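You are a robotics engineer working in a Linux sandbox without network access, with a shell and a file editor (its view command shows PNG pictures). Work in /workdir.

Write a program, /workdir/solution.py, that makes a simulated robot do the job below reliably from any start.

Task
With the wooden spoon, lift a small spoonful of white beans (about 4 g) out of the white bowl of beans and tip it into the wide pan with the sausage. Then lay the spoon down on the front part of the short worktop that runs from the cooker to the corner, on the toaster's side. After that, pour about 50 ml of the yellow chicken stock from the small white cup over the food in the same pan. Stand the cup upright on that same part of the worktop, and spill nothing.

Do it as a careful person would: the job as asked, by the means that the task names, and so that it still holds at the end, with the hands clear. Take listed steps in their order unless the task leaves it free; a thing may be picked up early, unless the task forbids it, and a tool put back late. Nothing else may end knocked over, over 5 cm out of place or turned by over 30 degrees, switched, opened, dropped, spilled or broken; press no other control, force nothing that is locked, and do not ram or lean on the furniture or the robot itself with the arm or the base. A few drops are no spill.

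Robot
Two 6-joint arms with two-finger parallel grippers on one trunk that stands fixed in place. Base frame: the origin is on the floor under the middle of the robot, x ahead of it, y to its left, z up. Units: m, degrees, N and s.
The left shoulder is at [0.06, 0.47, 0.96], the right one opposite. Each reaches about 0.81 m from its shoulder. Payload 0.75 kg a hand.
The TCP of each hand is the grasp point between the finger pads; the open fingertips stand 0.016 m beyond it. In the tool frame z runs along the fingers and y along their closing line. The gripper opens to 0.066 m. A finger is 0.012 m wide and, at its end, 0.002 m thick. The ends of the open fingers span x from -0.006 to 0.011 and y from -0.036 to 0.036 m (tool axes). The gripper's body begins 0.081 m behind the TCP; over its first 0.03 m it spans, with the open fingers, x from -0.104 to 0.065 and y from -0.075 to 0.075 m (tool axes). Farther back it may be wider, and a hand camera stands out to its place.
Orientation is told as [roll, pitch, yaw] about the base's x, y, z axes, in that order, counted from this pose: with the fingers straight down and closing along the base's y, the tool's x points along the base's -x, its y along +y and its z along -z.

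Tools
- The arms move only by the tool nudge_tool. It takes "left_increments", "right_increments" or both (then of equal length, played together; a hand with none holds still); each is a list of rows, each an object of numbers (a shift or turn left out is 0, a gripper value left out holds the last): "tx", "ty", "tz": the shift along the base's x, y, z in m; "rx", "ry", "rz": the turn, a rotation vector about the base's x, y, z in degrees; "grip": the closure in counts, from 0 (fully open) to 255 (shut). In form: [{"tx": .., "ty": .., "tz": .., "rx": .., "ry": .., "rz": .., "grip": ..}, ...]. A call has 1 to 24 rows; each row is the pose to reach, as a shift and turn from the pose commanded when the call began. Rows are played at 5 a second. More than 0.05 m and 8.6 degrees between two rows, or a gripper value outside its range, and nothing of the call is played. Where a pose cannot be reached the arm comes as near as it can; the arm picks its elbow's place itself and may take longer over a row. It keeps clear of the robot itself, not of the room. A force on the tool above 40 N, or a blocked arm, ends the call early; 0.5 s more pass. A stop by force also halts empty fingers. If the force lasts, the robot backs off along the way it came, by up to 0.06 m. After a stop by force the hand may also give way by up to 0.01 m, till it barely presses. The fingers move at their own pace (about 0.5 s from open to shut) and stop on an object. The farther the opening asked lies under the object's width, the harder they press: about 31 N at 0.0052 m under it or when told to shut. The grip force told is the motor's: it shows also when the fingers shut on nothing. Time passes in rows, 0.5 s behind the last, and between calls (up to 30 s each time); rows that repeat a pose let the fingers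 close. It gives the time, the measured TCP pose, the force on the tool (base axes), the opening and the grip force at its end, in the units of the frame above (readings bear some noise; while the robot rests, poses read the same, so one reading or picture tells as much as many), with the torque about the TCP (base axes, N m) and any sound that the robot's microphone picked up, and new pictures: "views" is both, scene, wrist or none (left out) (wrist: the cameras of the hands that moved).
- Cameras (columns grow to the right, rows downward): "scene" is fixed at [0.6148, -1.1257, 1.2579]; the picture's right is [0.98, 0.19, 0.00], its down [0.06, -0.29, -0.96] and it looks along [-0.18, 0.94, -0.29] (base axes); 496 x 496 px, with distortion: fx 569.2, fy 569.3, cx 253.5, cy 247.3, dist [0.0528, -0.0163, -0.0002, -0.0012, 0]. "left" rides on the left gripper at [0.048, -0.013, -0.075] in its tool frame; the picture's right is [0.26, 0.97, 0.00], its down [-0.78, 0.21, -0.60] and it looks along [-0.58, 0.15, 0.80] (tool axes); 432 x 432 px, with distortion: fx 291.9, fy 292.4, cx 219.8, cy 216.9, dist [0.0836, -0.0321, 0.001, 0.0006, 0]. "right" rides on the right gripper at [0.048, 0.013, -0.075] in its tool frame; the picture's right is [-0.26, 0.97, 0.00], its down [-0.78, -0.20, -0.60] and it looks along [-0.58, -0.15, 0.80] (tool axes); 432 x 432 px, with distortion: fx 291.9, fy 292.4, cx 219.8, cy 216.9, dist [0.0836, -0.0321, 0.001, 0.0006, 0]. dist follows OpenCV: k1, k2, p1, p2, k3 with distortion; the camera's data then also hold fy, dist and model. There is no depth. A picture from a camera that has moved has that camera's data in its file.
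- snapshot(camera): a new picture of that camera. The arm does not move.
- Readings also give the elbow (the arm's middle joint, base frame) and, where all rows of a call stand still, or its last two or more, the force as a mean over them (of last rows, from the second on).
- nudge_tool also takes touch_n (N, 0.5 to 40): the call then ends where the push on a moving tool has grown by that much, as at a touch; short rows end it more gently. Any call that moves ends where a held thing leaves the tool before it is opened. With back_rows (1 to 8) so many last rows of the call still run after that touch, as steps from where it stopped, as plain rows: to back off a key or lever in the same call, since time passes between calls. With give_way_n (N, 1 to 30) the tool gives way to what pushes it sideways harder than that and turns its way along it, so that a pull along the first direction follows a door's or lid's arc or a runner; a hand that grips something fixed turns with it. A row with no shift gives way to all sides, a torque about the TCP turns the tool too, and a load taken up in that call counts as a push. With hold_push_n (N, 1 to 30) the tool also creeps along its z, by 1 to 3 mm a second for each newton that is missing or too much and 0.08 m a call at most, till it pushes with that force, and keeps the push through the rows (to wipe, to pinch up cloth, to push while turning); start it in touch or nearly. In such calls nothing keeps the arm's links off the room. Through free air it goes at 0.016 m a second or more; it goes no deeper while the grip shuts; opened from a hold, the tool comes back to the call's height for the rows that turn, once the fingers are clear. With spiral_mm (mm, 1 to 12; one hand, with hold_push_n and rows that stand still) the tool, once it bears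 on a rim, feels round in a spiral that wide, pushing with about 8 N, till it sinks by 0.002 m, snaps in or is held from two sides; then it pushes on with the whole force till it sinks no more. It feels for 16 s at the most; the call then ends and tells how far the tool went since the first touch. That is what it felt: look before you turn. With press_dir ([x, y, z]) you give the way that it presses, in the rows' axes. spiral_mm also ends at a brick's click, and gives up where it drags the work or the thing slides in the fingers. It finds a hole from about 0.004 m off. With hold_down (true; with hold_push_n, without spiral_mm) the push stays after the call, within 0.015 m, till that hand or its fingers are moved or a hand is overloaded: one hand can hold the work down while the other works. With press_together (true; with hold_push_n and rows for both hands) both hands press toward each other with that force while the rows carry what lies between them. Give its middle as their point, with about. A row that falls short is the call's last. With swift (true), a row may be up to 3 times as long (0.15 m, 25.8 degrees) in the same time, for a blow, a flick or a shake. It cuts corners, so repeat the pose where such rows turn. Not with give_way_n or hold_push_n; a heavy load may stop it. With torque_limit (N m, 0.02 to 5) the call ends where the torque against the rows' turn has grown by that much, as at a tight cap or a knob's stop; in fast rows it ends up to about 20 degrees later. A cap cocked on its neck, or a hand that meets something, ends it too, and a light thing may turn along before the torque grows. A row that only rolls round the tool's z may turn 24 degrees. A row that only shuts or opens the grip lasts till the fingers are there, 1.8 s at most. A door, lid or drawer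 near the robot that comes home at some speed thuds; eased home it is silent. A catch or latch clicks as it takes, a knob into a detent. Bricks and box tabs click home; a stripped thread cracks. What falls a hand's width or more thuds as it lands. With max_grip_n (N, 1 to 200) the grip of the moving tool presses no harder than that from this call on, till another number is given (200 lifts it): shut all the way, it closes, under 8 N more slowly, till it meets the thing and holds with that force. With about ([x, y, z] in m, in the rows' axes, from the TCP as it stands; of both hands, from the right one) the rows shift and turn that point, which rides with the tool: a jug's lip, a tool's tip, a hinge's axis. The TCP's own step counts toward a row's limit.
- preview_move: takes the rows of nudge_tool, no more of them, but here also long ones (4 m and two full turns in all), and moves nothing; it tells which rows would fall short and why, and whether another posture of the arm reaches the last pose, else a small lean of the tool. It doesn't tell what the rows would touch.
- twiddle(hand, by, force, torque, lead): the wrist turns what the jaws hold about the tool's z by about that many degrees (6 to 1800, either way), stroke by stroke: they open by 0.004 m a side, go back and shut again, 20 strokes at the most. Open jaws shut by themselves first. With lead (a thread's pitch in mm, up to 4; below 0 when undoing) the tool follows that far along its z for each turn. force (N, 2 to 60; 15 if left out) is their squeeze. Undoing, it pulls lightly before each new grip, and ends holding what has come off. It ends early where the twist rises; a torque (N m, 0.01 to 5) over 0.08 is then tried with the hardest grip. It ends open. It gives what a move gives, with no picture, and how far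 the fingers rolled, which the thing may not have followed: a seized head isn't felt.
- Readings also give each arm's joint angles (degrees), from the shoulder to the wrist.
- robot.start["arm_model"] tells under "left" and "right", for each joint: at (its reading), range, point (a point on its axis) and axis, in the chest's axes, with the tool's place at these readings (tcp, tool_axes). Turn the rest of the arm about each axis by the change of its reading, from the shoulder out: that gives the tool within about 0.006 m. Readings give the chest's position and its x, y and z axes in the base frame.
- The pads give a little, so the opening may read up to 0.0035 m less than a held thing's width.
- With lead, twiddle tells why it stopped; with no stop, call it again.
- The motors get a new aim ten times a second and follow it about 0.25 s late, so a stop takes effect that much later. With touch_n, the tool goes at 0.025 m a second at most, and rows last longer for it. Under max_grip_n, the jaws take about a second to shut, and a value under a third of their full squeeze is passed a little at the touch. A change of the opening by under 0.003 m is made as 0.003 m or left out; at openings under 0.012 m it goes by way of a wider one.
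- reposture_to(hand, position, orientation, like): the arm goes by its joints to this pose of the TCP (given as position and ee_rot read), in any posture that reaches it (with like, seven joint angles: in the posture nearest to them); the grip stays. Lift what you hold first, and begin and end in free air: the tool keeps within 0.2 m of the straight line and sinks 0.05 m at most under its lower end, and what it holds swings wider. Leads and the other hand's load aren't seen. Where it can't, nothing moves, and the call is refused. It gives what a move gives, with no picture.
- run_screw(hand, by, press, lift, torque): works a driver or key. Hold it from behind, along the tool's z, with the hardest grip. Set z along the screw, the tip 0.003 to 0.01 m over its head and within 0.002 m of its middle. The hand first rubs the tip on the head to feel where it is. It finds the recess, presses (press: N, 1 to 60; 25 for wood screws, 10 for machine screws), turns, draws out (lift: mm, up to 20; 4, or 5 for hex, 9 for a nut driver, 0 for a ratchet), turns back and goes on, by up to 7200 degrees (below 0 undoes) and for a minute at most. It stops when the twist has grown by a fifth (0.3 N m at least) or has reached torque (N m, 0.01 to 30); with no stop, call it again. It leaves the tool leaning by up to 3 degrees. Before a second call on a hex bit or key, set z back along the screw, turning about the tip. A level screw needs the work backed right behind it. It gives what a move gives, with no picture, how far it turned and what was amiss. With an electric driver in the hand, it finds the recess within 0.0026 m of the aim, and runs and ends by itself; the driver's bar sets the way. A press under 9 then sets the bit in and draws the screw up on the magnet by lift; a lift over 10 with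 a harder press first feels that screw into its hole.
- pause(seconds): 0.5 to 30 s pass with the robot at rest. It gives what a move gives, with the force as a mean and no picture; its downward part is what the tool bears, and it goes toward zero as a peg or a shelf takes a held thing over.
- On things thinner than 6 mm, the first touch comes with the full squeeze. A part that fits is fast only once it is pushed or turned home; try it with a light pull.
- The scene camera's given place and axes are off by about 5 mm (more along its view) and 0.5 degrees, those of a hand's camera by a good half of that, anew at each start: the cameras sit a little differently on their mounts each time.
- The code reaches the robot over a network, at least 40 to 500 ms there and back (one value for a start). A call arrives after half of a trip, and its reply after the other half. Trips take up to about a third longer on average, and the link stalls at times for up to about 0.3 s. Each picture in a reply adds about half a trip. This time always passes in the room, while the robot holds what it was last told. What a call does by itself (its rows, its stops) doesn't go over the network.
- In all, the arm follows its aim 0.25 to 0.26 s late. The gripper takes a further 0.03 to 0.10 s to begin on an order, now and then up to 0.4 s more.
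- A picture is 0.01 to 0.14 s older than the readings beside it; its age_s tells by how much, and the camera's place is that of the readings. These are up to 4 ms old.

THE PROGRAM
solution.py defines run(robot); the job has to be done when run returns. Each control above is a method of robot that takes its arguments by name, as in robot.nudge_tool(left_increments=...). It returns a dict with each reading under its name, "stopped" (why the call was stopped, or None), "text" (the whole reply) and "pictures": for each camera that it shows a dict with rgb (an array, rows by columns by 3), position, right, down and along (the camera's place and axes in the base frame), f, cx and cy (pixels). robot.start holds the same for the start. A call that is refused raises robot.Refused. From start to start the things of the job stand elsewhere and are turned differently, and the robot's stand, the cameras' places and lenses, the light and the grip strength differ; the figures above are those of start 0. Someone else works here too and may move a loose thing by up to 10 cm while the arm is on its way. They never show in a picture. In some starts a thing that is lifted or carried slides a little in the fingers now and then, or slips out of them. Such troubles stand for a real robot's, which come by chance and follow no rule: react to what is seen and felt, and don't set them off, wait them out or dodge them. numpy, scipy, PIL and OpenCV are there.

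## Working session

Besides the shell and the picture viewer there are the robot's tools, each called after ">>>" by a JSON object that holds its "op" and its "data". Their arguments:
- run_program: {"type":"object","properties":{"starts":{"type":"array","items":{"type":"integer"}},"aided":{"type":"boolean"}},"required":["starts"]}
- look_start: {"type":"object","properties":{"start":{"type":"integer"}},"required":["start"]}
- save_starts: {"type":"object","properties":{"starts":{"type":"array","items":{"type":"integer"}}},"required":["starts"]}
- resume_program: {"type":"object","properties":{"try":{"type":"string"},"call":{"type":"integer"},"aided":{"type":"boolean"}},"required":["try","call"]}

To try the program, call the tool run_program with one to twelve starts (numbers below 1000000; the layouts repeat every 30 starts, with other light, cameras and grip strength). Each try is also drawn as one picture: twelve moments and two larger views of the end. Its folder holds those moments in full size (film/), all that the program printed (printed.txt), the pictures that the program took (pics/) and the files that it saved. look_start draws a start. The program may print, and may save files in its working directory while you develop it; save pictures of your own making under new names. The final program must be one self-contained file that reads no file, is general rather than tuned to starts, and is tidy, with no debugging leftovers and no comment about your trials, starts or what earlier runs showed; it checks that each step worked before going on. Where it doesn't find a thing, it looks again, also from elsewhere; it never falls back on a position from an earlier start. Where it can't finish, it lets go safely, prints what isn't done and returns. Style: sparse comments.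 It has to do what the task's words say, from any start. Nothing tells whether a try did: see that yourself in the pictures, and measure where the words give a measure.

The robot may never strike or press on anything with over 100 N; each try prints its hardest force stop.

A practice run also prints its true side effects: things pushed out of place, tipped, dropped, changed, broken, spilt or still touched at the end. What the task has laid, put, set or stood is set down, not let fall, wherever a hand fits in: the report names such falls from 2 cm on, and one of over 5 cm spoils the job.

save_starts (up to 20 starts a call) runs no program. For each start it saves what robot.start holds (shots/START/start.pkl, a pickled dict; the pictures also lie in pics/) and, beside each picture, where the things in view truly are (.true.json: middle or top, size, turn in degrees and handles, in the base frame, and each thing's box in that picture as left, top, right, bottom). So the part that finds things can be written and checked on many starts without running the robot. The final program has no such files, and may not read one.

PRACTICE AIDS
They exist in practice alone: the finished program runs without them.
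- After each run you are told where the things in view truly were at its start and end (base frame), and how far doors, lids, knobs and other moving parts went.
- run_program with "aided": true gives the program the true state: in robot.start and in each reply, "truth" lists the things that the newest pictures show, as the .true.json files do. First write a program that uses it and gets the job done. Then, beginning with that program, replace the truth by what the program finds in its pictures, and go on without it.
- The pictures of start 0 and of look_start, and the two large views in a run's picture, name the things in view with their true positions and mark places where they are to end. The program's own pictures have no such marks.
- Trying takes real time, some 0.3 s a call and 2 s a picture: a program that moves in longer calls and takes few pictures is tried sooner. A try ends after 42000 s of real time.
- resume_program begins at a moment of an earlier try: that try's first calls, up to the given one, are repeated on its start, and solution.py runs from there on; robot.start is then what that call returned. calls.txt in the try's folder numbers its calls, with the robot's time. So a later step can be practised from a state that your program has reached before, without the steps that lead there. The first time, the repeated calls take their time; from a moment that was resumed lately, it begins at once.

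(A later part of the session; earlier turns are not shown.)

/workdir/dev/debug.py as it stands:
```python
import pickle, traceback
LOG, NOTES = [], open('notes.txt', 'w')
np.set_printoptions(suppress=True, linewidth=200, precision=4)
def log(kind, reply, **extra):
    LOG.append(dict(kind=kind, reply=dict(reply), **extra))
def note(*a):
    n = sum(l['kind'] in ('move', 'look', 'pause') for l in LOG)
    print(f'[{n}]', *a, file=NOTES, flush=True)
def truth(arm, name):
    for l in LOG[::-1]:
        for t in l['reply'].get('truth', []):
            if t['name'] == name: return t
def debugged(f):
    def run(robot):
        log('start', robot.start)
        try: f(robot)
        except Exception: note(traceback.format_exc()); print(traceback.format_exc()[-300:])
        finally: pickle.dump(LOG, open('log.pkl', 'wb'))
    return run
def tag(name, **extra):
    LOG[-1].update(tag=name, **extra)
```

View /workdir/view/a.png

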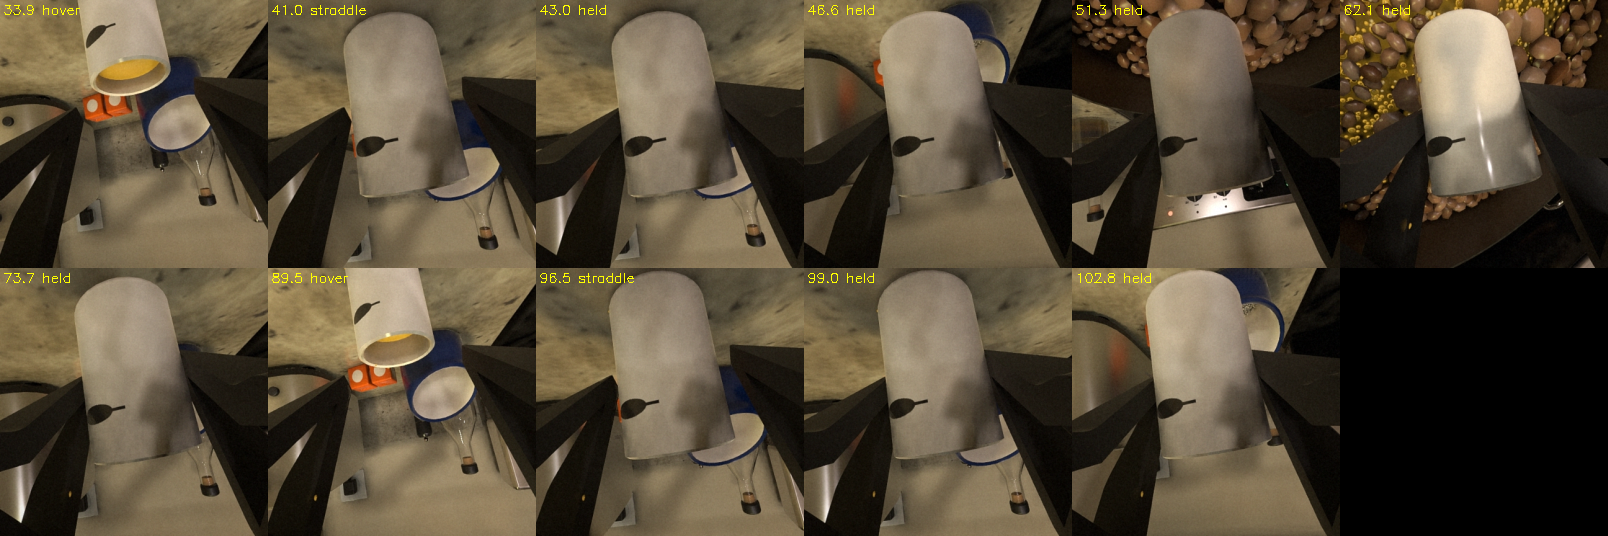

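```bash
cd /workdir && cat build.sh && wc -l src/*.py dev/*.py && cat src/10_core.py
```

```text
#!/bin/bash
# build.sh [experiment.py] -> solution.py with debug hooks;  build.sh final -> stripped
cd /workdir
if [ "$1" = final ]; then cat src/*.py | grep -v '#D$' > solution.py
else { cat src/*.py; cat dev/debug.py; [ -n "$1" ] && cat "$@"; echo 'run = debugged(run)'; } > solution.py; fi
python3 -m py_compile solution.py
  341 src/10_core.py
  126 src/20_find.py
   57 src/22_held.py
   37 src/24_cup.py
   92 src/30_arm.py
   50 dev/base0.py
   25 dev/common.py
   21 dev/debug.py
   12 dev/e1.py
   15 dev/e2.py
   33 dev/e3.py
   31 dev/e4.py
   46 dev/e5.py
   59 dev/e6.py
   49 dev/e7.py
   28 dev/kin.py
 1022 total
"""Spoon beans into the pan, pour stock over them, and put spoon and cup back on the worktop.

The right arm does the job. It first calibrates its joints on the worktop's speckle, so that
everything after is measured by the hand camera and planned in one consistent frame.
"""
import cv2
import numpy as np
from scipy.ndimage import map_coordinates
from scipy.optimize import brentq, least_squares
from scipy.spatial.transform import Rotation

X, Y, Z = np.eye(3)
DOWN = np.diag([-1.0, 1.0, -1.0])

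SHOULDER = {'right': np.array([0.06, -0.47, 0.96]), 'left': np.array([0.06, 0.47, 0.96])}
UPPER_ARM, CRANK, FOREARM, HAND = 0.3059, 11.31, 0.3, 0.2
JOINT_LOW = np.array([-172, -100, 24, -172, -102, -172.0])
JOINT_HIGH = np.array([172, 68, 175, 172, 123, 172.0])

TOP = 0.914


class Trouble(Exception):
    """A step did not work."""


def unit(v):
    v = np.asarray(v, float)
    return v / np.linalg.norm(v, axis=-1, keepdims=True)


def turn(axis, degrees):
    return Rotation.from_rotvec(np.radians(degrees) * unit(axis)).as_matrix()


def spin(rotvec):
    return Rotation.from_rotvec(rotvec, degrees=True).as_matrix()


def rotvec(R):
    return Rotation.from_matrix(R).as_rotvec(degrees=True)


def level(heading):
    return np.array([np.cos(np.radians(heading)), np.sin(np.radians(heading)), 0.0])


def bearing(v):
    return np.degrees(np.arctan2(v[1], v[0]))


def at_height(p, z):
    return np.array([p[0], p[1], z])


def aim(heading, lean=0.0, roll=0.0):
    """Tool axes with the camera facing the heading and the fingers leaning that way."""
    return turn(Z, heading) @ turn(X, roll) @ turn(Y, -lean) @ DOWN


def ring(centre, radius, n=72, axes=np.eye(3), ahead=0.0):
    t = np.arange(n) * 2 * np.pi / n + ahead
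    return centre + radius * (np.outer(np.cos(t), axes[:, 0]) + np.outer(np.sin(t), axes[:, 1]))


# ---------------------------------------------------------------- kinematics

def forward(side, q):
    upper = turn(Z, q[0]) @ turn(Y, q[1])
    fore = upper @ turn(Y, q[2])
    R = fore @ Rotation.from_euler('ZYZ', q[3:], degrees=True).as_matrix()
    return SHOULDER[side] + upper @ turn(Y, CRANK) @ Z * UPPER_ARM + fore @ Z * FOREARM + R @ Z * HAND, R


def inverse(side, p, R):
    w = p - R[:, 2] * HAND - SHOULDER[side]
    c = np.clip((w @ w - UPPER_ARM ** 2 - FOREARM ** 2) / (2 * UPPER_ARM * FOREARM), -1, 1)
    bend = np.arccos(c)
    rise = np.arctan2(np.hypot(w[0], w[1]), w[2]) - np.arctan2(FOREARM * np.sin(bend), UPPER_ARM + FOREARM * c)
    q = [bearing(w), np.degrees(rise) - CRANK, np.degrees(bend) + CRANK]
    M = (turn(Z, q[0]) @ turn(Y, q[1] + q[2])).T @ R
    return np.r_[q, np.degrees([np.arctan2(M[1, 2], M[0, 2]), np.arccos(np.clip(M[2, 2], -1, 1)),
                                np.arctan2(M[2, 1], -M[2, 0])])]


class Model:
    """How the hand and its camera truly lie against the motors' readings."""

    # joints 2 to 6 (degrees), camera tilt (degrees), tool shift and height of the stand (m)
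    SPREAD = np.array([0.6, 0.8, 3.0, 1.2, 3.0, 0.3, 0.3, 0.004, 0.003, 0.005, 0.008])

    def __init__(self, side, x=np.zeros(11), camera_shift=np.zeros(3)):
        self.side, self.x, self.camera_shift = side, x, camera_shift
        self.offsets, self.camera_tilt = np.r_[0, x[:5]], spin([x[5], x[6], 0])
        self.tool_shift, self.lift = x[7:10], x[10] * Z

    def true(self, p, R):
        p, R = forward(self.side, inverse(self.side, p, R) + self.offsets)
        return p + R @ self.tool_shift + self.lift, R

    def joints(self, p, R):
        return inverse(self.side, p - R @ self.tool_shift - self.lift, R) - self.offsets

    def reaches(self, p, R):
        q = self.joints(p, R)
        return bool((q > JOINT_LOW).all() and (q < JOINT_HIGH).all())


def read_pose(reply, side):
    R = Rotation.from_euler('xyz', reply[side + '_ee_rot'], degrees=True).as_matrix() @ DOWN
    return np.array(reply[side + '_position'], float), R


# ---------------------------------------------------------------- pictures

class Picture:
    """A picture of a hand's camera, placed in the room by the model."""

    def __init__(self, reply, model):
        self.lens = lens = reply['pictures'][model.side]
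        self.rgb = np.asarray(lens['rgb'], np.float32)
        self.read = p, R = read_pose(reply, model.side)
        self.width = reply[model.side + '_width']
        axes = Rotation.from_matrix(np.array([lens['right'], lens['down'], lens['along']]).T).as_matrix()
        self.mount = R.T @ (np.asarray(lens['position']) - p), R.T @ axes
        self.place(model)

    def place(self, model, slip=np.zeros(6)):
        p, R = model.true(*self.read)
        self.hand = p, R = p + slip[:3], spin(slip[3:]) @ R
        self.eye = p + R @ (self.mount[0] + model.camera_shift)
        self.axes = R @ model.camera_tilt @ self.mount[1]

    def from_tool(self, points):
        return self.hand[0] + np.asarray(points) @ self.hand[1].T

    def to_tool(self, points):
        return (np.asarray(points) - self.hand[0]) @ self.hand[1]

    def project(self, points):
        v = (np.asarray(points) - self.eye) @ self.axes
        depth = np.maximum(v[..., 2], 1e-4)
        x, y = v[..., 0] / depth, v[..., 1] / depth
        k1, k2, p1, p2 = self.lens['dist'][:4]
        r2 = np.minimum(x * x + y * y, 2.0)
        g = 1 + k1 * r2 + k2 * r2 * r2
        u = self.lens['f'] * (x * g + 2 * p1 * x * y + p2 * (r2 + 2 * x * x)) + self.lens['cx']
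        w = self.lens['fy'] * (y * g + p1 * (r2 + 2 * y * y) + 2 * p2 * x * y) + self.lens['cy']
        return np.clip(np.stack([u, w], -1), -5000, 5000)

    def rays(self, pixels):
        lens = self.lens
        K = np.array([[lens['f'], 0, lens['cx']], [0, lens['fy'], lens['cy']], [0, 0, 1.0]])
        xy = cv2.undistortPoints(np.asarray(pixels, float).reshape(-1, 1, 2), K, np.asarray(lens['dist'], float))
        return np.c_[xy[:, 0], np.ones(len(xy))] @ self.axes.T

    def on_plane(self, pixels, z):
        rays = self.rays(pixels)
        return self.eye + rays * ((z - self.eye[2]) / np.minimum(rays[:, 2], -1e-3))[:, None]

    def sample(self, image, points):
        return cv2.remap(np.asarray(image, np.float32), self.project(points).astype(np.float32), None, cv2.INTER_LINEAR)

    def colours(self, tint, blur=0.8):
        """Brightness, redness and yellowness, the last two as log ratios against the worktop's tint."""
        r, g, b = np.moveaxis(cv2.GaussianBlur(self.rgb, (0, 0), blur) + 6, 2, 0)
        return (r + g + b) / 3 - 6, np.log(r / g) - tint[0], np.log(g / b) - tint[1]

    def tint(self):
        light, red, yellow = self.colours((0, 0))
        bright = light > 0.6 * np.percentile(light, 95)
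        return np.array([np.median(red[bright]), np.median(yellow[bright])])


class Grid:
    """A level raster over the room; rows run along y and columns along x."""

    def __init__(self, x0, x1, y0, y1, step):
        self.origin, self.step = np.array([x0, y0]), step
        self.xy = np.stack(np.meshgrid(np.arange(x0, x1, step), np.arange(y0, y1, step)), -1)

    def points(self, z):
        return np.dstack([self.xy, np.full(self.xy.shape[:2], z)])

    def place(self, cells, z):
        xy = self.origin + self.step * np.asarray(cells, float)
        return np.concatenate([xy, np.full(xy.shape[:-1] + (1,), z)], -1)


def shrink(mask, n):
    return cv2.erode(mask.astype(np.uint8), cv2.getStructuringElement(cv2.MORPH_ELLIPSE, (n, n))) > 0


def grow(mask, n):
    return cv2.dilate(mask.astype(np.uint8), cv2.getStructuringElement(cv2.MORPH_ELLIPSE, (n, n))) > 0


def blobs(mask, least):
    """Masks of the connected parts with at least so many cells, the largest first."""
    n, labels, stats, _ = cv2.connectedComponentsWithStats(mask.astype(np.uint8))
    order = sorted(range(1, n), key=lambda i: -stats[i, cv2.CC_STAT_AREA])
    return [labels == i for i in order if stats[i, cv2.CC_STAT_AREA] >= least]


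def cells(mask):
    return np.argwhere(mask)[:, ::-1].astype(float)


def fit_outline(image, outline, x, spread, reaches, least, usable=None):
    """Adjust x till outline(x) lies on the image's edges.

    outline(x) gives pixels on the edge and pixels a little farther along it, with the higher values on the
    left of that way. Returns x and, for each point, whether an edge of at least that slope was met there.
    """
    start = x = np.asarray(x, float)
    for reach in reaches:
        on, ahead = outline(x)
        way = unit(ahead - on + 1e-9)
        normal = np.stack([way[:, 1], -way[:, 0]], 1)
        steps = np.arange(-reach, reach + 0.01, 0.25)
        probes = on[:, None] + steps[:, None] * normal[:, None]
        slope = 4 * np.gradient(map_coordinates(image, [probes[..., 1], probes[..., 0]], order=1, cval=np.nan), axis=1)
        slope = cv2.GaussianBlur(np.nan_to_num(slope), (7, 1), 1.5)
        best = (slope * (1 - 0.4 * (steps / reach) ** 2)).argmax(1)
        found = on + steps[best, None] * normal
        good = (slope[np.arange(len(on)), best] > least) & (best > 0) & (best < len(steps) - 1)
        if usable is not None:
            good &= map_coordinates(usable.astype(np.uint8), [found[:, 1], found[:, 0]], order=0) > 0

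        def misses(v):
            return ((outline(v)[0] - found) * normal).sum(1)

        x = least_squares(lambda v: np.r_[misses(v)[good], 0.5 * (v - start) / spread], x, x_scale=spread,
                          loss='soft_l1' if reach > 5 else 'cauchy', f_scale=max(0.5, reach / 8)).x
    return x, good & (np.abs(misses(x)) < 1.2)


# ---------------------------------------------------------------- calibration

WORKTOP = Grid(0.22, 0.78, -0.85, -0.05, 0.00125)
PATCH = 13


def speckle(picture, tint):
    """The worktop's texture as seen from straight above, and where it is visible."""
    light, red, yellow = picture.colours(tint, 1.0)
    stone = (light > 45) & (np.abs(red) < 0.08) & (np.abs(yellow) < 0.12)
    stone = shrink(grow(stone, 5), 9)
    points = WORKTOP.points(TOP)
    sight = points - picture.eye
    near = (sight ** 2).sum(2) / np.abs(sight[..., 2]) < 0.9
    seen = ((picture.sample(stone, points) > 0.99) & near).astype(np.float32)
    texture = picture.sample(np.log(picture.rgb.mean(2) + 6), points)
    texture -= cv2.GaussianBlur(texture * seen, (0, 0), 6) / (cv2.GaussianBlur(seen, (0, 0), 6) + 1e-6)
    return cv2.GaussianBlur(texture * seen, (0, 0), 0.9) * seen, seen


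def match_speckle(a, b, reach):
    """Cells of two speckle maps that show the same spot."""
    size, edge = 2 * PATCH + 1, PATCH + reach
    both = (cv2.blur(a[1], (size, size)) > 0.85) & (cv2.blur(b[1], (size, size)) > (0.85 if reach < 10 else 0.3))
    pairs = []
    for row in range(edge, both.shape[0] - edge, 11):
        for col in range(edge, both.shape[1] - edge, 11):
            if not both[row, col]:
                continue
            score = cv2.matchTemplate(b[0][row - edge:row + edge + 1, col - edge:col + edge + 1],
                                      a[0][row - PATCH:row + PATCH + 1, col - PATCH:col + PATCH + 1],
                                      cv2.TM_CCOEFF_NORMED)
            _, peak, _, (i, j) = cv2.minMaxLoc(score)
            if peak > 0.55 and 0 < i < 2 * reach and 0 < j < 2 * reach:
                fine = [0.5 * (lo - hi) / (lo - 2 * peak + hi - 1e-9) for lo, hi in
                        ((score[j, i - 1], score[j, i + 1]), (score[j - 1, i], score[j + 1, i]))]
                pairs.append((col, row, col + i - reach + fine[0], row + j - reach + fine[1]))
    pairs = np.array(pairs, float).reshape(-1, 4)
    if len(pairs) < 14:
        return pairs[:0]
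    _, agree = cv2.findHomography(pairs[:, :2], pairs[:, 2:], cv2.RANSAC, 1.5 if reach > 10 else 0.7)
    return pairs[agree[:, 0] > 0] if agree is not None and agree.sum() >= 14 else pairs[:0]


def calibrate_joints(pictures, tint, model):
    """Fit the model so that all pictures agree on the worktop; also tells how many pictures took part."""
    spread = np.r_[Model.SPREAD, np.tile([0.0004] * 3 + [0.08] * 3, len(pictures))]
    x = np.r_[model.x, np.zeros(6 * len(pictures))] / spread

    def place_all(v):
        placed = Model(model.side, (v * spread)[:11], model.camera_shift)
        for picture, slip in zip(pictures, (v * spread)[11:].reshape(-1, 6)):
            picture.place(placed, slip)
        return placed

    for reach in (36, 8, 4):
        place_all(x)
        maps = [speckle(picture, tint) for picture in pictures]
        links = []
        for i in range(len(pictures)):
            for j in range(max(0, i - 2) if reach > 10 else 0, i):
                pairs = match_speckle(maps[i], maps[j], reach)
                if len(pairs):
                    pairs = pairs[::len(pairs) // 40 + 1]
                    links.append([(k, (WORKTOP.place(c, TOP) - pictures[k].eye) @ pictures[k].axes)
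                                  for k, c in ((i, pairs[:, :2]), (j, pairs[:, 2:]))])
        if not links:
            return model, 0

        def spots(k, rays):
            rays = rays @ pictures[k].axes.T
            return pictures[k].eye[:2] + rays[:, :2] * (TOP - pictures[k].eye[2]) / rays[:, 2:]

        def misfit(v):
            place_all(v)
            gaps = np.concatenate([(spots(*a) - spots(*b)).ravel() for a, b in links]) / 0.0004
            return np.r_[gaps / (1 + gaps ** 2 / 4) ** 0.25, v]

        x = least_squares(misfit, x, max_nfev=12).x
    return place_all(x), len({k for link in links for k, _ in link})


def calibrate_fingers(pictures, model):
    """Find the camera's place against the open fingertips, which stay dark in every picture."""
    picture = pictures[-1]
    image = np.mean([np.minimum(p.rgb.mean(2), 100) for p in pictures], 0)
    image = cv2.GaussianBlur(image.astype(np.float32), (0, 0), 0.8)
    half = picture.width / 2 - 0.0005
    corners = np.array([[0.011, half + 0.0125, 0.005], [0.011, half, 0.016], [0.001, half, 0.016],
                        [-0.0048, half, -0.010]])
    t = np.linspace(0.15, 0.85, 10)[:, None]
    sides = [(a, b) for c in (corners[::-1], corners * [1, -1, 1]) for a, b in zip(c, c[1:])]
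    on, ahead = (np.vstack([a + (b - a) * (t + d) for a, b in sides]) for d in (0, 0.01))

    def outline(shift):
        return picture.project(picture.from_tool(on - shift)), picture.project(picture.from_tool(ahead - shift))

    shift, good = fit_outline(image, outline, np.zeros(3), np.full(3, 0.004), (22, 10, 4, 3), 3.0)
    note('fingers', np.round(shift * 1000, 1), good.mean())  #D
    if good.mean() < 0.5:
        return model
    x = model.x.copy()
    x[7:10] -= shift
    return Model(model.side, x, model.camera_shift + shift)
```

```bash
cd /workdir && cat src/20_find.py src/30_arm.py
```

```text
# ---------------------------------------------------------------- finding things

SPOON_LENGTH, HEAD_LENGTH, HEAD_WIDTH = 0.326, 0.075, 0.0516
HANDLE_HEIGHT, HEAD_HEIGHT = 0.007, 0.011
CUP_RADIUS, CUP_HEIGHT = 0.0248, 0.072
BOWL_RADIUS, BOWL_HEIGHT = 0.073, 0.072
CUP_SHAPE = ((CUP_RADIUS, 0.071), (0.024, 0.008), (0.021, 0.001))
BOWL_SHAPE = ((BOWL_RADIUS, 0.071), (0.070, 0.052), (0.064, 0.034), (0.052, 0.016))

COUNTER = Grid(0.2, 0.76, -0.8, -0.04, 0.001)
HOB = Grid(0.25, 0.85, -0.2, 0.4, 0.003)


def wood(picture, tint):
    light, red, yellow = picture.colours(tint)
    return (light > 30) & (red > 0.1) & (red < 0.42) & (yellow > 0.06) & (yellow < 0.65)


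def stock(picture, tint):
    light, red, yellow = picture.colours(tint)
    return (light > 35) & (yellow > 0.6) & (yellow > 2.8 * red)


def find_spoon(picture, tint):
    """The middle of the spoon's head and the level direction from handle to head, or None."""
    mask = picture.sample(wood(picture, tint), COUNTER.points(TOP + HANDLE_HEIGHT)) > 0.5
    for blob in blobs(mask, 3000)[:4]:
        head = blobs(grow(shrink(blob, 27), 27), 2300)
        if not head or head[0].sum() > 4000:
            continue
        handle = cells(blob & ~grow(head[0], 15))
        if len(handle) < 600:
            continue
        *way, x, y = cv2.fitLine(handle.astype(np.float32), cv2.DIST_HUBER, 0, 0.01, 0.01).ravel()
        straight = np.abs((handle - [x, y]) @ [way[1], -way[0]]) < 10
        anchor, way = COUNTER.place([x, y], TOP + HANDLE_HEIGHT), np.r_[way, 0.0]
        middle = COUNTER.place(cells(head[0]).mean(0), TOP + HANDLE_HEIGHT)
        middle = picture.on_plane(picture.project(middle), TOP + HEAD_HEIGHT)[0]
        way *= np.sign((middle - anchor) @ way)
        if straight.sum() > 600 and abs((middle - anchor) @ np.cross(Z, way)) < 0.008:
            return at_height(anchor + way * ((middle - anchor) @ way), TOP + HEAD_HEIGHT), way
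    return None


def silhouette(picture, foot, shape):
    """The points that outline an upright round thing, counted from its foot, and points just ahead of them."""
    on = np.vstack([ring(Z * h, r) for r, h in shape])
    hull = on[cv2.convexHull(picture.project(foot + on).astype(np.float32), returnPoints=False)[::-1, 0]]
    hull = np.vstack([hull, hull[:1]])
    run = np.r_[0, np.cumsum(np.linalg.norm(np.diff(picture.project(foot + hull), axis=0), axis=1))]
    along = np.linspace(0, run[-1], 90, endpoint=False)
    return [np.stack([np.interp(along + d, run, c) for c in hull.T], 1) for d in (0, 0.5)]


def fit_china(picture, guess, shape, search):
    """Where a white round thing stands near the guess, and the share of its outline that was seen."""
    image = np.log(cv2.GaussianBlur(picture.rgb[..., 2], (0, 0), 0.7) + 10)
    lit = shrink(picture.rgb.mean(2) > 0.3 * np.percentile(picture.rgb.mean(2), 90), 3)
    foot = at_height(guess, TOP)
    on, ahead = silhouette(picture, foot, shape)
    way = unit(picture.project(foot + ahead) - picture.project(foot + on) + 1e-9)
    inward = 1.5 * np.stack([way[:, 1], -way[:, 0]], 1)
    places = Grid(-search, search, -search, search, 0.0015).points(0).reshape(-1, 1, 3) + foot
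    pixels = picture.project(places + on)
    inside, outside = (cv2.remap(image, (pixels + s * inward).astype(np.float32), None, cv2.INTER_LINEAR,
                                 borderMode=cv2.BORDER_REPLICATE) for s in (1, -1))
    foot = places[np.clip(inside - outside, -0.1, 0.3).mean(1).argmax(), 0]
    on, ahead = silhouette(picture, foot, shape)

    def outline(xy):
        return picture.project(at_height(xy, TOP) + on), picture.project(at_height(xy, TOP) + ahead)

    xy, good = fit_outline(image, outline, foot[:2], np.full(2, 0.01), (4, 3), 0.04, lit)
    return at_height(xy, TOP), good.mean()


def find_cup(picture, tint):
    """The middle of the cup's foot, or None."""
    mask = picture.sample(stock(picture, tint), COUNTER.points(TOP + 0.05)) > 0.5
    fits = [fit_china(picture, COUNTER.place(cells(blob).mean(0), TOP), CUP_SHAPE, 0.03)
            for blob in blobs(shrink(mask, 5), 60)[:3]]
    foot, seen = max(fits, key=lambda fit: fit[1], default=(None, 0))
    return foot if seen > 0.5 else None


def find_bowl(picture, tint):
    """The middle of the bowl's foot, or None."""
    light, red, yellow = picture.colours(tint, 1.5)
    points = COUNTER.points(TOP + BOWL_HEIGHT - 0.01)[::3, ::3]
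    bright = light > 0.55 * np.percentile(light, 95)
    china = picture.sample(bright & (yellow < -0.07), points)
    beans = picture.sample(bright & (yellow > 0.04) & (yellow < 0.35) & (red > -0.02) & (red < 0.12), points)
    radius = 0.003 * np.hypot(*np.mgrid[-26:27, -26:27])
    wall, middle = ((radius > 0.06) & (radius < 0.075)).astype(np.float32), (radius < 0.035).astype(np.float32)
    score = (cv2.filter2D(china, -1, wall / wall.sum(), borderType=cv2.BORDER_CONSTANT)
             * (0.3 + cv2.filter2D(beans, -1, middle / middle.sum(), borderType=cv2.BORDER_CONSTANT)))
    foot, seen = fit_china(picture, points.reshape(-1, 3)[score.argmax()], BOWL_SHAPE, 0.03)
    return foot if seen > 0.45 and score.max() > 0.15 else None


def find_food(picture, tint):
    """The middle of the sausage in the pan, or None."""
    light, red, yellow = picture.colours(tint, 1.0)
    meat = (light > 45) & (red > 0.13) & (red < 0.55) & (yellow < 0.2)
    mask = picture.sample(meat, HOB.points(TOP + 0.03)) > 0.5
    for blob in blobs(shrink(grow(mask, 9), 13), 1500)[:1]:
        (x, y), radius = cv2.minEnclosingCircle(cells(blob).astype(np.float32))
        if 0.09 < radius * HOB.step < 0.16:
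            return HOB.place([x, y], TOP + 0.03)
    return None


def bean_level(pictures, bowl):
    """The height at which two views of the beans agree best."""
    disc = Grid(-0.04, 0.04, -0.04, 0.04, 0.0008)
    inside = np.linalg.norm(disc.xy, axis=2) < 0.04
    heights = np.arange(TOP + 0.015, TOP + BOWL_HEIGHT, 0.001)
    logs = [np.log(cv2.GaussianBlur(picture.rgb.mean(2), (0, 0), 0.8) + 6) for picture in pictures]
    scores = []
    for z in heights:
        views = [picture.sample(image, disc.points(z) + at_height(bowl, 0)) for picture, image in zip(pictures, logs)]
        scores.append(np.corrcoef([(v - cv2.GaussianBlur(v, (0, 0), 10))[inside] for v in views])[0, 1])
    note('bean level', heights[np.argmax(scores)], np.max(scores))  #D
    return heights[np.argmax(scores)] if np.max(scores) > 0.3 else None


# ---------------------------------------------------------------- moving

OPEN, SHUT = 0, 255
FRICTION = np.array([0.15, 0.85, 0.45, 0.2, 0.2, 0.1])


def between(a, b, step=0.03, degrees=6.0):
    """Poses on the straight way from a to b, without a."""
    shift, w = b[0] - a[0], rotvec(b[1] @ a[1].T)
    n = int(np.ceil(max(1, np.linalg.norm(shift) / step, np.linalg.norm(w) / degrees)))
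    return [(a[0] + shift * k / n, spin(w * k / n) @ a[1]) for k in range(1, n + 1)]


class Arm:
    """An arm, moved in true poses."""

    def __init__(self, robot, side):
        self.robot, self.side, self.reply, self.model = robot, side, robot.start, Model(side)
        self.start_anew()

    def start_anew(self):
        self.order = self.read
        self.aimed = inverse(self.side, *self.order)
        self.lead, self.trim = np.zeros(6), np.zeros(6)

    @property
    def read(self):
        return read_pose(self.reply, self.side)

    @property
    def pose(self):
        return self.model.true(*self.read)

    @property
    def goal(self):
        return self.model.true(*forward(self.side, self.aimed))

    @property
    def width(self):
        return self.reply[self.side + '_width']

    def follow(self, poses, grip=None, free=True, **options):
        """Play the poses as rows; False if the robot stopped on the way."""
        if not all(self.model.reaches(*pose) for pose in poses):
            raise Trouble('a pose is out of reach')
        orders, last = [], self.order
        for pose in poses:
            q = self.model.joints(*pose)
            self.lead = np.clip(self.lead + 2 * (q - self.aimed), -FRICTION, FRICTION)
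            self.aimed = q
            orders += between(last, forward(self.side, q + self.lead + self.trim), 0.048, 8.4)
            last = orders[-1]
        for first in range(0, len(orders), 24):
            part = orders[first:first + 24]
            rows = [dict(zip(('tx', 'ty', 'tz', 'rx', 'ry', 'rz'),
                             np.r_[p - self.order[0], rotvec(R @ self.order[1].T)].tolist())) for p, R in part]
            if grip is not None:
                rows[0]['grip'] = grip
            self.reply = self.robot.nudge_tool(**{self.side + '_increments': rows}, **options)
            self.order = part[-1]
            log('move', self.reply, side=self.side, aimed=self.aimed, order=self.order, x=self.model.x, shift=self.model.camera_shift)  #D
            if self.reply['stopped'] or 'out of reach' in self.reply['text']:
                note('stopped:', self.reply['stopped'], [s for s in self.reply['text'].split('\n') if 'reach' in s])  #D
                self.start_anew()
                return False
        if free:
            self.trim = np.clip(self.trim + 0.7 * (self.aimed - inverse(self.side, *self.read)), -3, 3)
        note('   err', np.round((self.pose[0] - self.goal[0]) * 1000, 1), np.round(rotvec(self.pose[1] @ self.goal[1].T), 1), self.reply[self.side + '_wrist_force'], self.width)  #D
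        return True

    def go(self, p, R=None, step=0.03, degrees=6.0, **options):
        start = self.goal
        return self.follow(between(start, (np.asarray(p, float), start[1] if R is None else R), step, degrees), **options)

    def settle(self, within=0.001, tries=4):
        """Trim the order till the readings show the hand at its goal."""
        for _ in range(tries):
            (p, R), goal = self.pose, self.goal
            if np.linalg.norm(p - goal[0]) < within and np.linalg.norm(rotvec(R @ goal[1].T)) < 600 * within:
                break
            self.follow([goal])

    def set_grip(self, counts, **options):
        self.follow([self.goal] * 3, grip=counts, free=False, **options)
        return self.width

    def look(self):
        shot = self.robot.snapshot(camera=self.side)
        log('look', {**self.reply, **shot}, side=self.side, x=self.model.x, shift=self.model.camera_shift)  #D
        return Picture({**self.reply, 'pictures': shot['pictures']}, self.model)
```

```bash
cd /workdir && cat src/22_held.py src/24_cup.py dev/debug.py dev/common.py dev/e7.py
```

```text
# ---------------------------------------------------------------- the spoon in the hand

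PAD = 0.004
HANDLE_SHAPE = (-0.29, -0.23, -0.17, -0.12, -0.08, -0.04), (0.005, 0.0056, 0.006, 0.0055, 0.005, 0.0046)


def head_rim(t):
    """Points on the rim of the spoon's head, in the spoon's frame."""
    return np.stack([HEAD_LENGTH / 2 * np.cos(t), HEAD_WIDTH / 2 * np.sin(t) * (1 + 0.115 * np.cos(t)), 0 * t + 0.0035], -1)


def seat_pose(seat):
    """The spoon's pose in the tool frame, from its lever, its place on the pads, and its lean, yaw and roll."""
    seat = np.asarray(seat, float)
    R = DOWN @ Rotation.from_euler('YZX', seat[..., 3:], degrees=True).as_matrix()
    return np.stack([0 * seat[..., 0] + PAD, seat[..., 1], seat[..., 2]], -1) + R[..., 0] * seat[..., :1], R


def held_outline(picture, seats):
    """For each seat: pixels on the spoon's edge, pixels just ahead of them, and which the fingers leave in view."""
    origin, R = seat_pose(seats)
    eye = np.einsum('ni,nij->nj', picture.to_tool(picture.eye) - origin, R)
    along = np.linspace(0.06, -0.06, 40) - seats[:, :1]
    side = unit(np.cross(eye, X))[:, None] * np.interp(along, *HANDLE_SHAPE)[..., None]
    t = np.radians(np.linspace(-150, 150, 50))
    axis, rims = along[..., None] * X, [np.broadcast_to(head_rim(t + d), (len(seats), 50, 3)) for d in (0, 0.01)]
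    on = np.concatenate([axis + side, axis - side, rims[0]], 1)
    ahead = np.concatenate([axis + side - 1e-4 * X, axis - side + 1e-4 * X, rims[1]], 1)
    on, ahead = (np.einsum('nij,nkj->nki', R, points) + origin[:, None] for points in (on, ahead))
    eye = picture.to_tool(picture.eye)
    past = eye + (on - eye) * ((eye[0] - 0.014) / np.maximum(eye[0] - on[..., :1], 1e-3))
    gap = picture.width / 2 + 0.125 * (0.016 - past[..., 2])
    seen = (on[..., 0] > 0.016) | ((on[..., 0] < -0.014) & (past[..., 1] < gap - 0.0008))
    return picture.project(picture.from_tool(on)), picture.project(picture.from_tool(ahead)), seen


def fit_seat(picture, tint, guess):
    """How the spoon sits in the fingers, and the share of its outline that was seen."""
    r, g, _ = np.moveaxis(cv2.GaussianBlur(picture.rgb, (0, 0), 0.8), 2, 0)
    image = (r - np.exp(tint[0]) * g) / (cv2.GaussianBlur(g, (0, 0), 6) + 25)
    depth = 0.010 - (0.0092 - picture.width) / 0.26
    seat = np.r_[guess[0], 0, depth, guess[3], 0, 0]
    for spans in ((0.012, 0, 0.003, 14, 4, 0), (0.004, 0.0006, 0.002, 2.5, 1.5, 0)):
        counts = (5, 1, 3, 15, 7, 1) if spans[1] == 0 else (5, 3, 3, 5, 5, 1)
        seats = seat + np.stack(np.meshgrid(*map(np.linspace, np.negative(spans), spans, counts)), -1).reshape(-1, 6)
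        on, ahead, seen = held_outline(picture, seats)
        way = unit(ahead - on + 1e-9)
        inward = (2 if spans[1] else 4) * np.stack([way[..., 1], -way[..., 0]], -1)
        inside, outside = (cv2.remap(image, (on + s * inward).astype(np.float32), None, cv2.INTER_LINEAR,
                                     borderMode=cv2.BORDER_REPLICATE) for s in (1, -1))
        seat = seats[(np.clip(inside - outside, -0.1, 0.12) * seen).sum(1).argmax()]
    seen = held_outline(picture, seat[None])[2][0]
    seat, good = fit_outline(image, lambda v: [part[0, seen] for part in held_outline(picture, v[None])[:2]], seat,
                             np.array([0.004, 0.0004, 0.001, 3, 2, 2]), (4, 3), 0.012)
    return seat, good.mean()


# ---------------------------------------------------------------- the cup

BORE, DEPTH = 0.0217, 0.067


def headroom(picture, tint, foot):
    """How far the stock stands under the rim of the standing cup, or None."""
    rim = foot + Z * (CUP_HEIGHT - 0.0005)
    yellow = picture.sample(stock(picture, tint), disc := rim + Grid(-0.02, 0.02, -0.02, 0.02, 0.0007).points(0))
    inside, sight = np.linalg.norm(disc - rim, axis=2) < 0.02, disc - picture.eye
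    depths = np.arange(0.004, DEPTH, 0.001)
    wet = [np.linalg.norm((disc - rim - sight * d / sight[..., 2:])[..., :2], axis=2) < BORE for d in depths]
    depth = depths[np.argmin([np.abs(w - yellow)[inside].sum() for w in wet])]
    away = (rim - picture.eye) * [1, 1, 0] / (picture.eye[2] - rim[2])
    reach = np.arccos(np.clip(np.linalg.norm(away) * depth / (2 * BORE), 0, 0.97)) * np.linspace(-0.8, 0.8, 30)

    def outline(v):
        t = np.radians(bearing(away)) + np.r_[reach, reach + np.pi]
        middles = at_height(v, rim[2]) - np.outer(np.repeat([v[2], 0], 30), Z)
        return [picture.project(middles + BORE * np.c_[np.cos(t - d), np.sin(t - d), 0 * t]) for d in (0, 0.01)]

    blue = cv2.GaussianBlur(picture.rgb[..., 2], (0, 0), 0.6)
    v, good = fit_outline(blue, outline, [*rim[:2], depth], np.array([0.002, 0.002, 0.005]), (4, 3), 4.0)
    note('headroom', depth, v, good.mean())  #D
    return v[2] if good.mean() > 0.6 else None


def headroom_after(tilt):
    """How far under the rim the stock stands again after the cup was tilted so far."""
    u = np.linspace(-1, 1, 201)
    return np.average(np.minimum(BORE * (1 - u) * np.tan(np.radians(tilt)), DEPTH), weights=np.sqrt(1 - u * u))


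def millilitres(drop):
    return 1e6 * np.pi * BORE ** 2 * drop
import pickle, traceback
LOG, NOTES = [], open('notes.txt', 'w')
np.set_printoptions(suppress=True, linewidth=200, precision=4)
def log(kind, reply, **extra):
    LOG.append(dict(kind=kind, reply=dict(reply), **extra))
def note(*a):
    n = sum(l['kind'] in ('move', 'look', 'pause') for l in LOG)
    print(f'[{n}]', *a, file=NOTES, flush=True)
def truth(arm, name):
    for l in LOG[::-1]:
        for t in l['reply'].get('truth', []):
            if t['name'] == name: return t
def debugged(f):
    def run(robot):
        log('start', robot.start)
        try: f(robot)
        except Exception: note(traceback.format_exc()); print(traceback.format_exc()[-300:])
        finally: pickle.dump(LOG, open('log.pkl', 'wb'))
    return run
def tag(name, **extra):
    LOG[-1].update(tag=name, **extra)
VIEWS = [([0.33, -0.36, 1.15], aim(0, -8)), ([0.33, -0.27, 1.10], aim(-40, 0)), ([0.36, -0.2, 1.10], aim(-70, 10)), ([0.38, -0.33, 1.12], aim(-30, -15)),
         ([0.28, -0.42, 1.07], aim(15, 10)), ([0.33, -0.55, 1.10], aim(65, 0, 10))]
def survey(arm):
    pics = [Picture(arm.reply, arm.model)]
    tint = pics[0].tint()
    for p, R in VIEWS:
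        arm.go(p, R, 0.04, 8); pics.append(arm.look()); tag('survey')
    arm.model = calibrate_fingers(pics, arm.model)
    arm.model, n = calibrate_joints(pics, tint, arm.model)
    note('model', n, arm.model.x)
    return pics, tint
def rel(arm, tag, name='wooden spoon'):
    t = truth(arm, name); p, R = arm.pose
    if t: note('TRUE', tag, arm.reply['clock'], 'w', arm.width, arm.reply['right_wrist_force'], 'dz', round((t['centre'][2] - p[2]) * 1000, 1), 'tilt', t['tilt'], t['foot_top_z'], t['centre'], round(p[2], 4))
EYE = np.array([0.05, 0.013, -0.073])
def gaze(arm, target, heading, dist, off=24, lean=-24):
    d = unit(np.array([-np.tan(np.radians(off)), -0.1, 1]))
    for l in range(lean, 60, 3):
        R = aim(heading, l); p = target - R @ (EYE + d * dist)
        if arm.model.reaches(p, R) and arm.model.reaches(p + Z * 0.01, R): return p, R
def first(f, pics, tint):
    for P in pics:
        r = f(P, tint)
        if r is not None: return r
def radial(p): return bearing(p - SHOULDER['right'])
def path(arm, keys, step, degrees, **o):
    poses, last = [], arm.goal
    for k in keys: poses += between(last, k, step, degrees); last = k
    return arm.follow(poses, **o)
def level_of(arm, tint, cup):
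    out = []
    for h, l in ((30, -24), (0, -5)):
        arm.go(*gaze(arm, cup + Z * 0.05, radial(cup) + h, 0.19, lean=l), 0.04, 8); P = arm.look(); tag('cup')
        c = find_cup(P, tint); note('cup', c); cup = cup if c is None else c
        out.append(headroom(P, tint, cup))
    return cup, out
def run(robot):
    arm = Arm(robot, 'right'); left = Arm(robot, 'left')
    pics, tint = survey(arm)
    cup = first(find_cup, pics, tint)
    arm.go([0.33, -0.08, 1.16], aim(45, 18), 0.04, 8); pan = find_food(arm.look(), tint); tag('pan'); note('pan', pan)
    left.go([0.36, 0.26, 1.17], aim(-50, 20), 0.04, 8); left.look(); tag('pan')
    cup, h0 = level_of(arm, tint, cup)
    for final in (60, 68, 74):
        R = aim(0, 45)
        pad = lambda: cup + Z * (CUP_HEIGHT - 0.028) - R[:, 0] * PAD
        arm.go(pad() + Z * 0.09 - X * 0.02, R, 0.04, 8)
        for _ in range(4):
            arm.go(pad() + Z * 0.055 - X * 0.02, R); c = find_cup(arm.look(), tint); tag('hover'); note('cup', c)
            if c is None: break
            d = np.linalg.norm(c - cup); cup = c
            if d < 0.003 and _: break
        arm.go(pad() + Z * 0.01, R); arm.go(pad(), R); arm.settle(); arm.look(); tag('straddle'); rel(arm, 'open', 'small white cup')
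        arm.set_grip(SHUT); rel(arm, 'grip', 'small white cup'); arm.look(); tag('held')
        p, Rt = arm.pose
        off, Rc = Rt.T @ (cup + Z * CUP_HEIGHT - p), Rt.T
        def at(rim, C): Rt = C @ Rc.T; return rim - Rt @ off, Rt
        arm.go(pad() + Z * 0.02, step=0.01); arm.go(pad() + Z * 0.12, step=0.02); rel(arm, 'up', 'small white cup'); arm.look(); tag('held')
        a = radial(pan); spot = pan - level(a) * max(0.0, np.linalg.norm((pan - SHOULDER['right'])[:2]) - 0.645)
        pdir = level(a - 90); H = turn(Z, a - 40)
        def tilted(t, z=1.05):
            T = turn(np.cross(Z, pdir), t)
            return at(at_height(spot, z) - T @ pdir * CUP_RADIUS, T @ H)
        up = arm.goal
        path(arm, [tilted(0, 1.085)], 0.02, 4); rel(arm, 'pan', 'small white cup'); arm.look(); tag('held'); left.look(); tag('pour')
        path(arm, [tilted(20)], 0.02, 4)
        for t in (final - 20, final - 8, final):
            path(arm, [tilted(t, 1.05 - 0.03 * (t - 20) / 50)], 0.02, 2); rel(arm, f'tilt {t}', 'small white cup'); left.look(); tag('pour')
        arm.look(); tag('held'); robot.pause(seconds=2); left.look(); tag('pour')
        path(arm, [tilted(20), tilted(0, 1.085), up, (pad() + Z * 0.02, R)], 0.025, 6); rel(arm, 'back', 'small white cup'); arm.look(); tag('held')
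        arm.go(pad(), R, 0.005, free=False); rel(arm, 'down', 'small white cup'); arm.set_grip(OPEN); rel(arm, 'free', 'small white cup')
        arm.go(pad() + Z * 0.09 - X * 0.02, R)
        cup, h1 = level_of(arm, tint, cup)
        note('RESULT', final, h0, h1, headroom_after(final))
```

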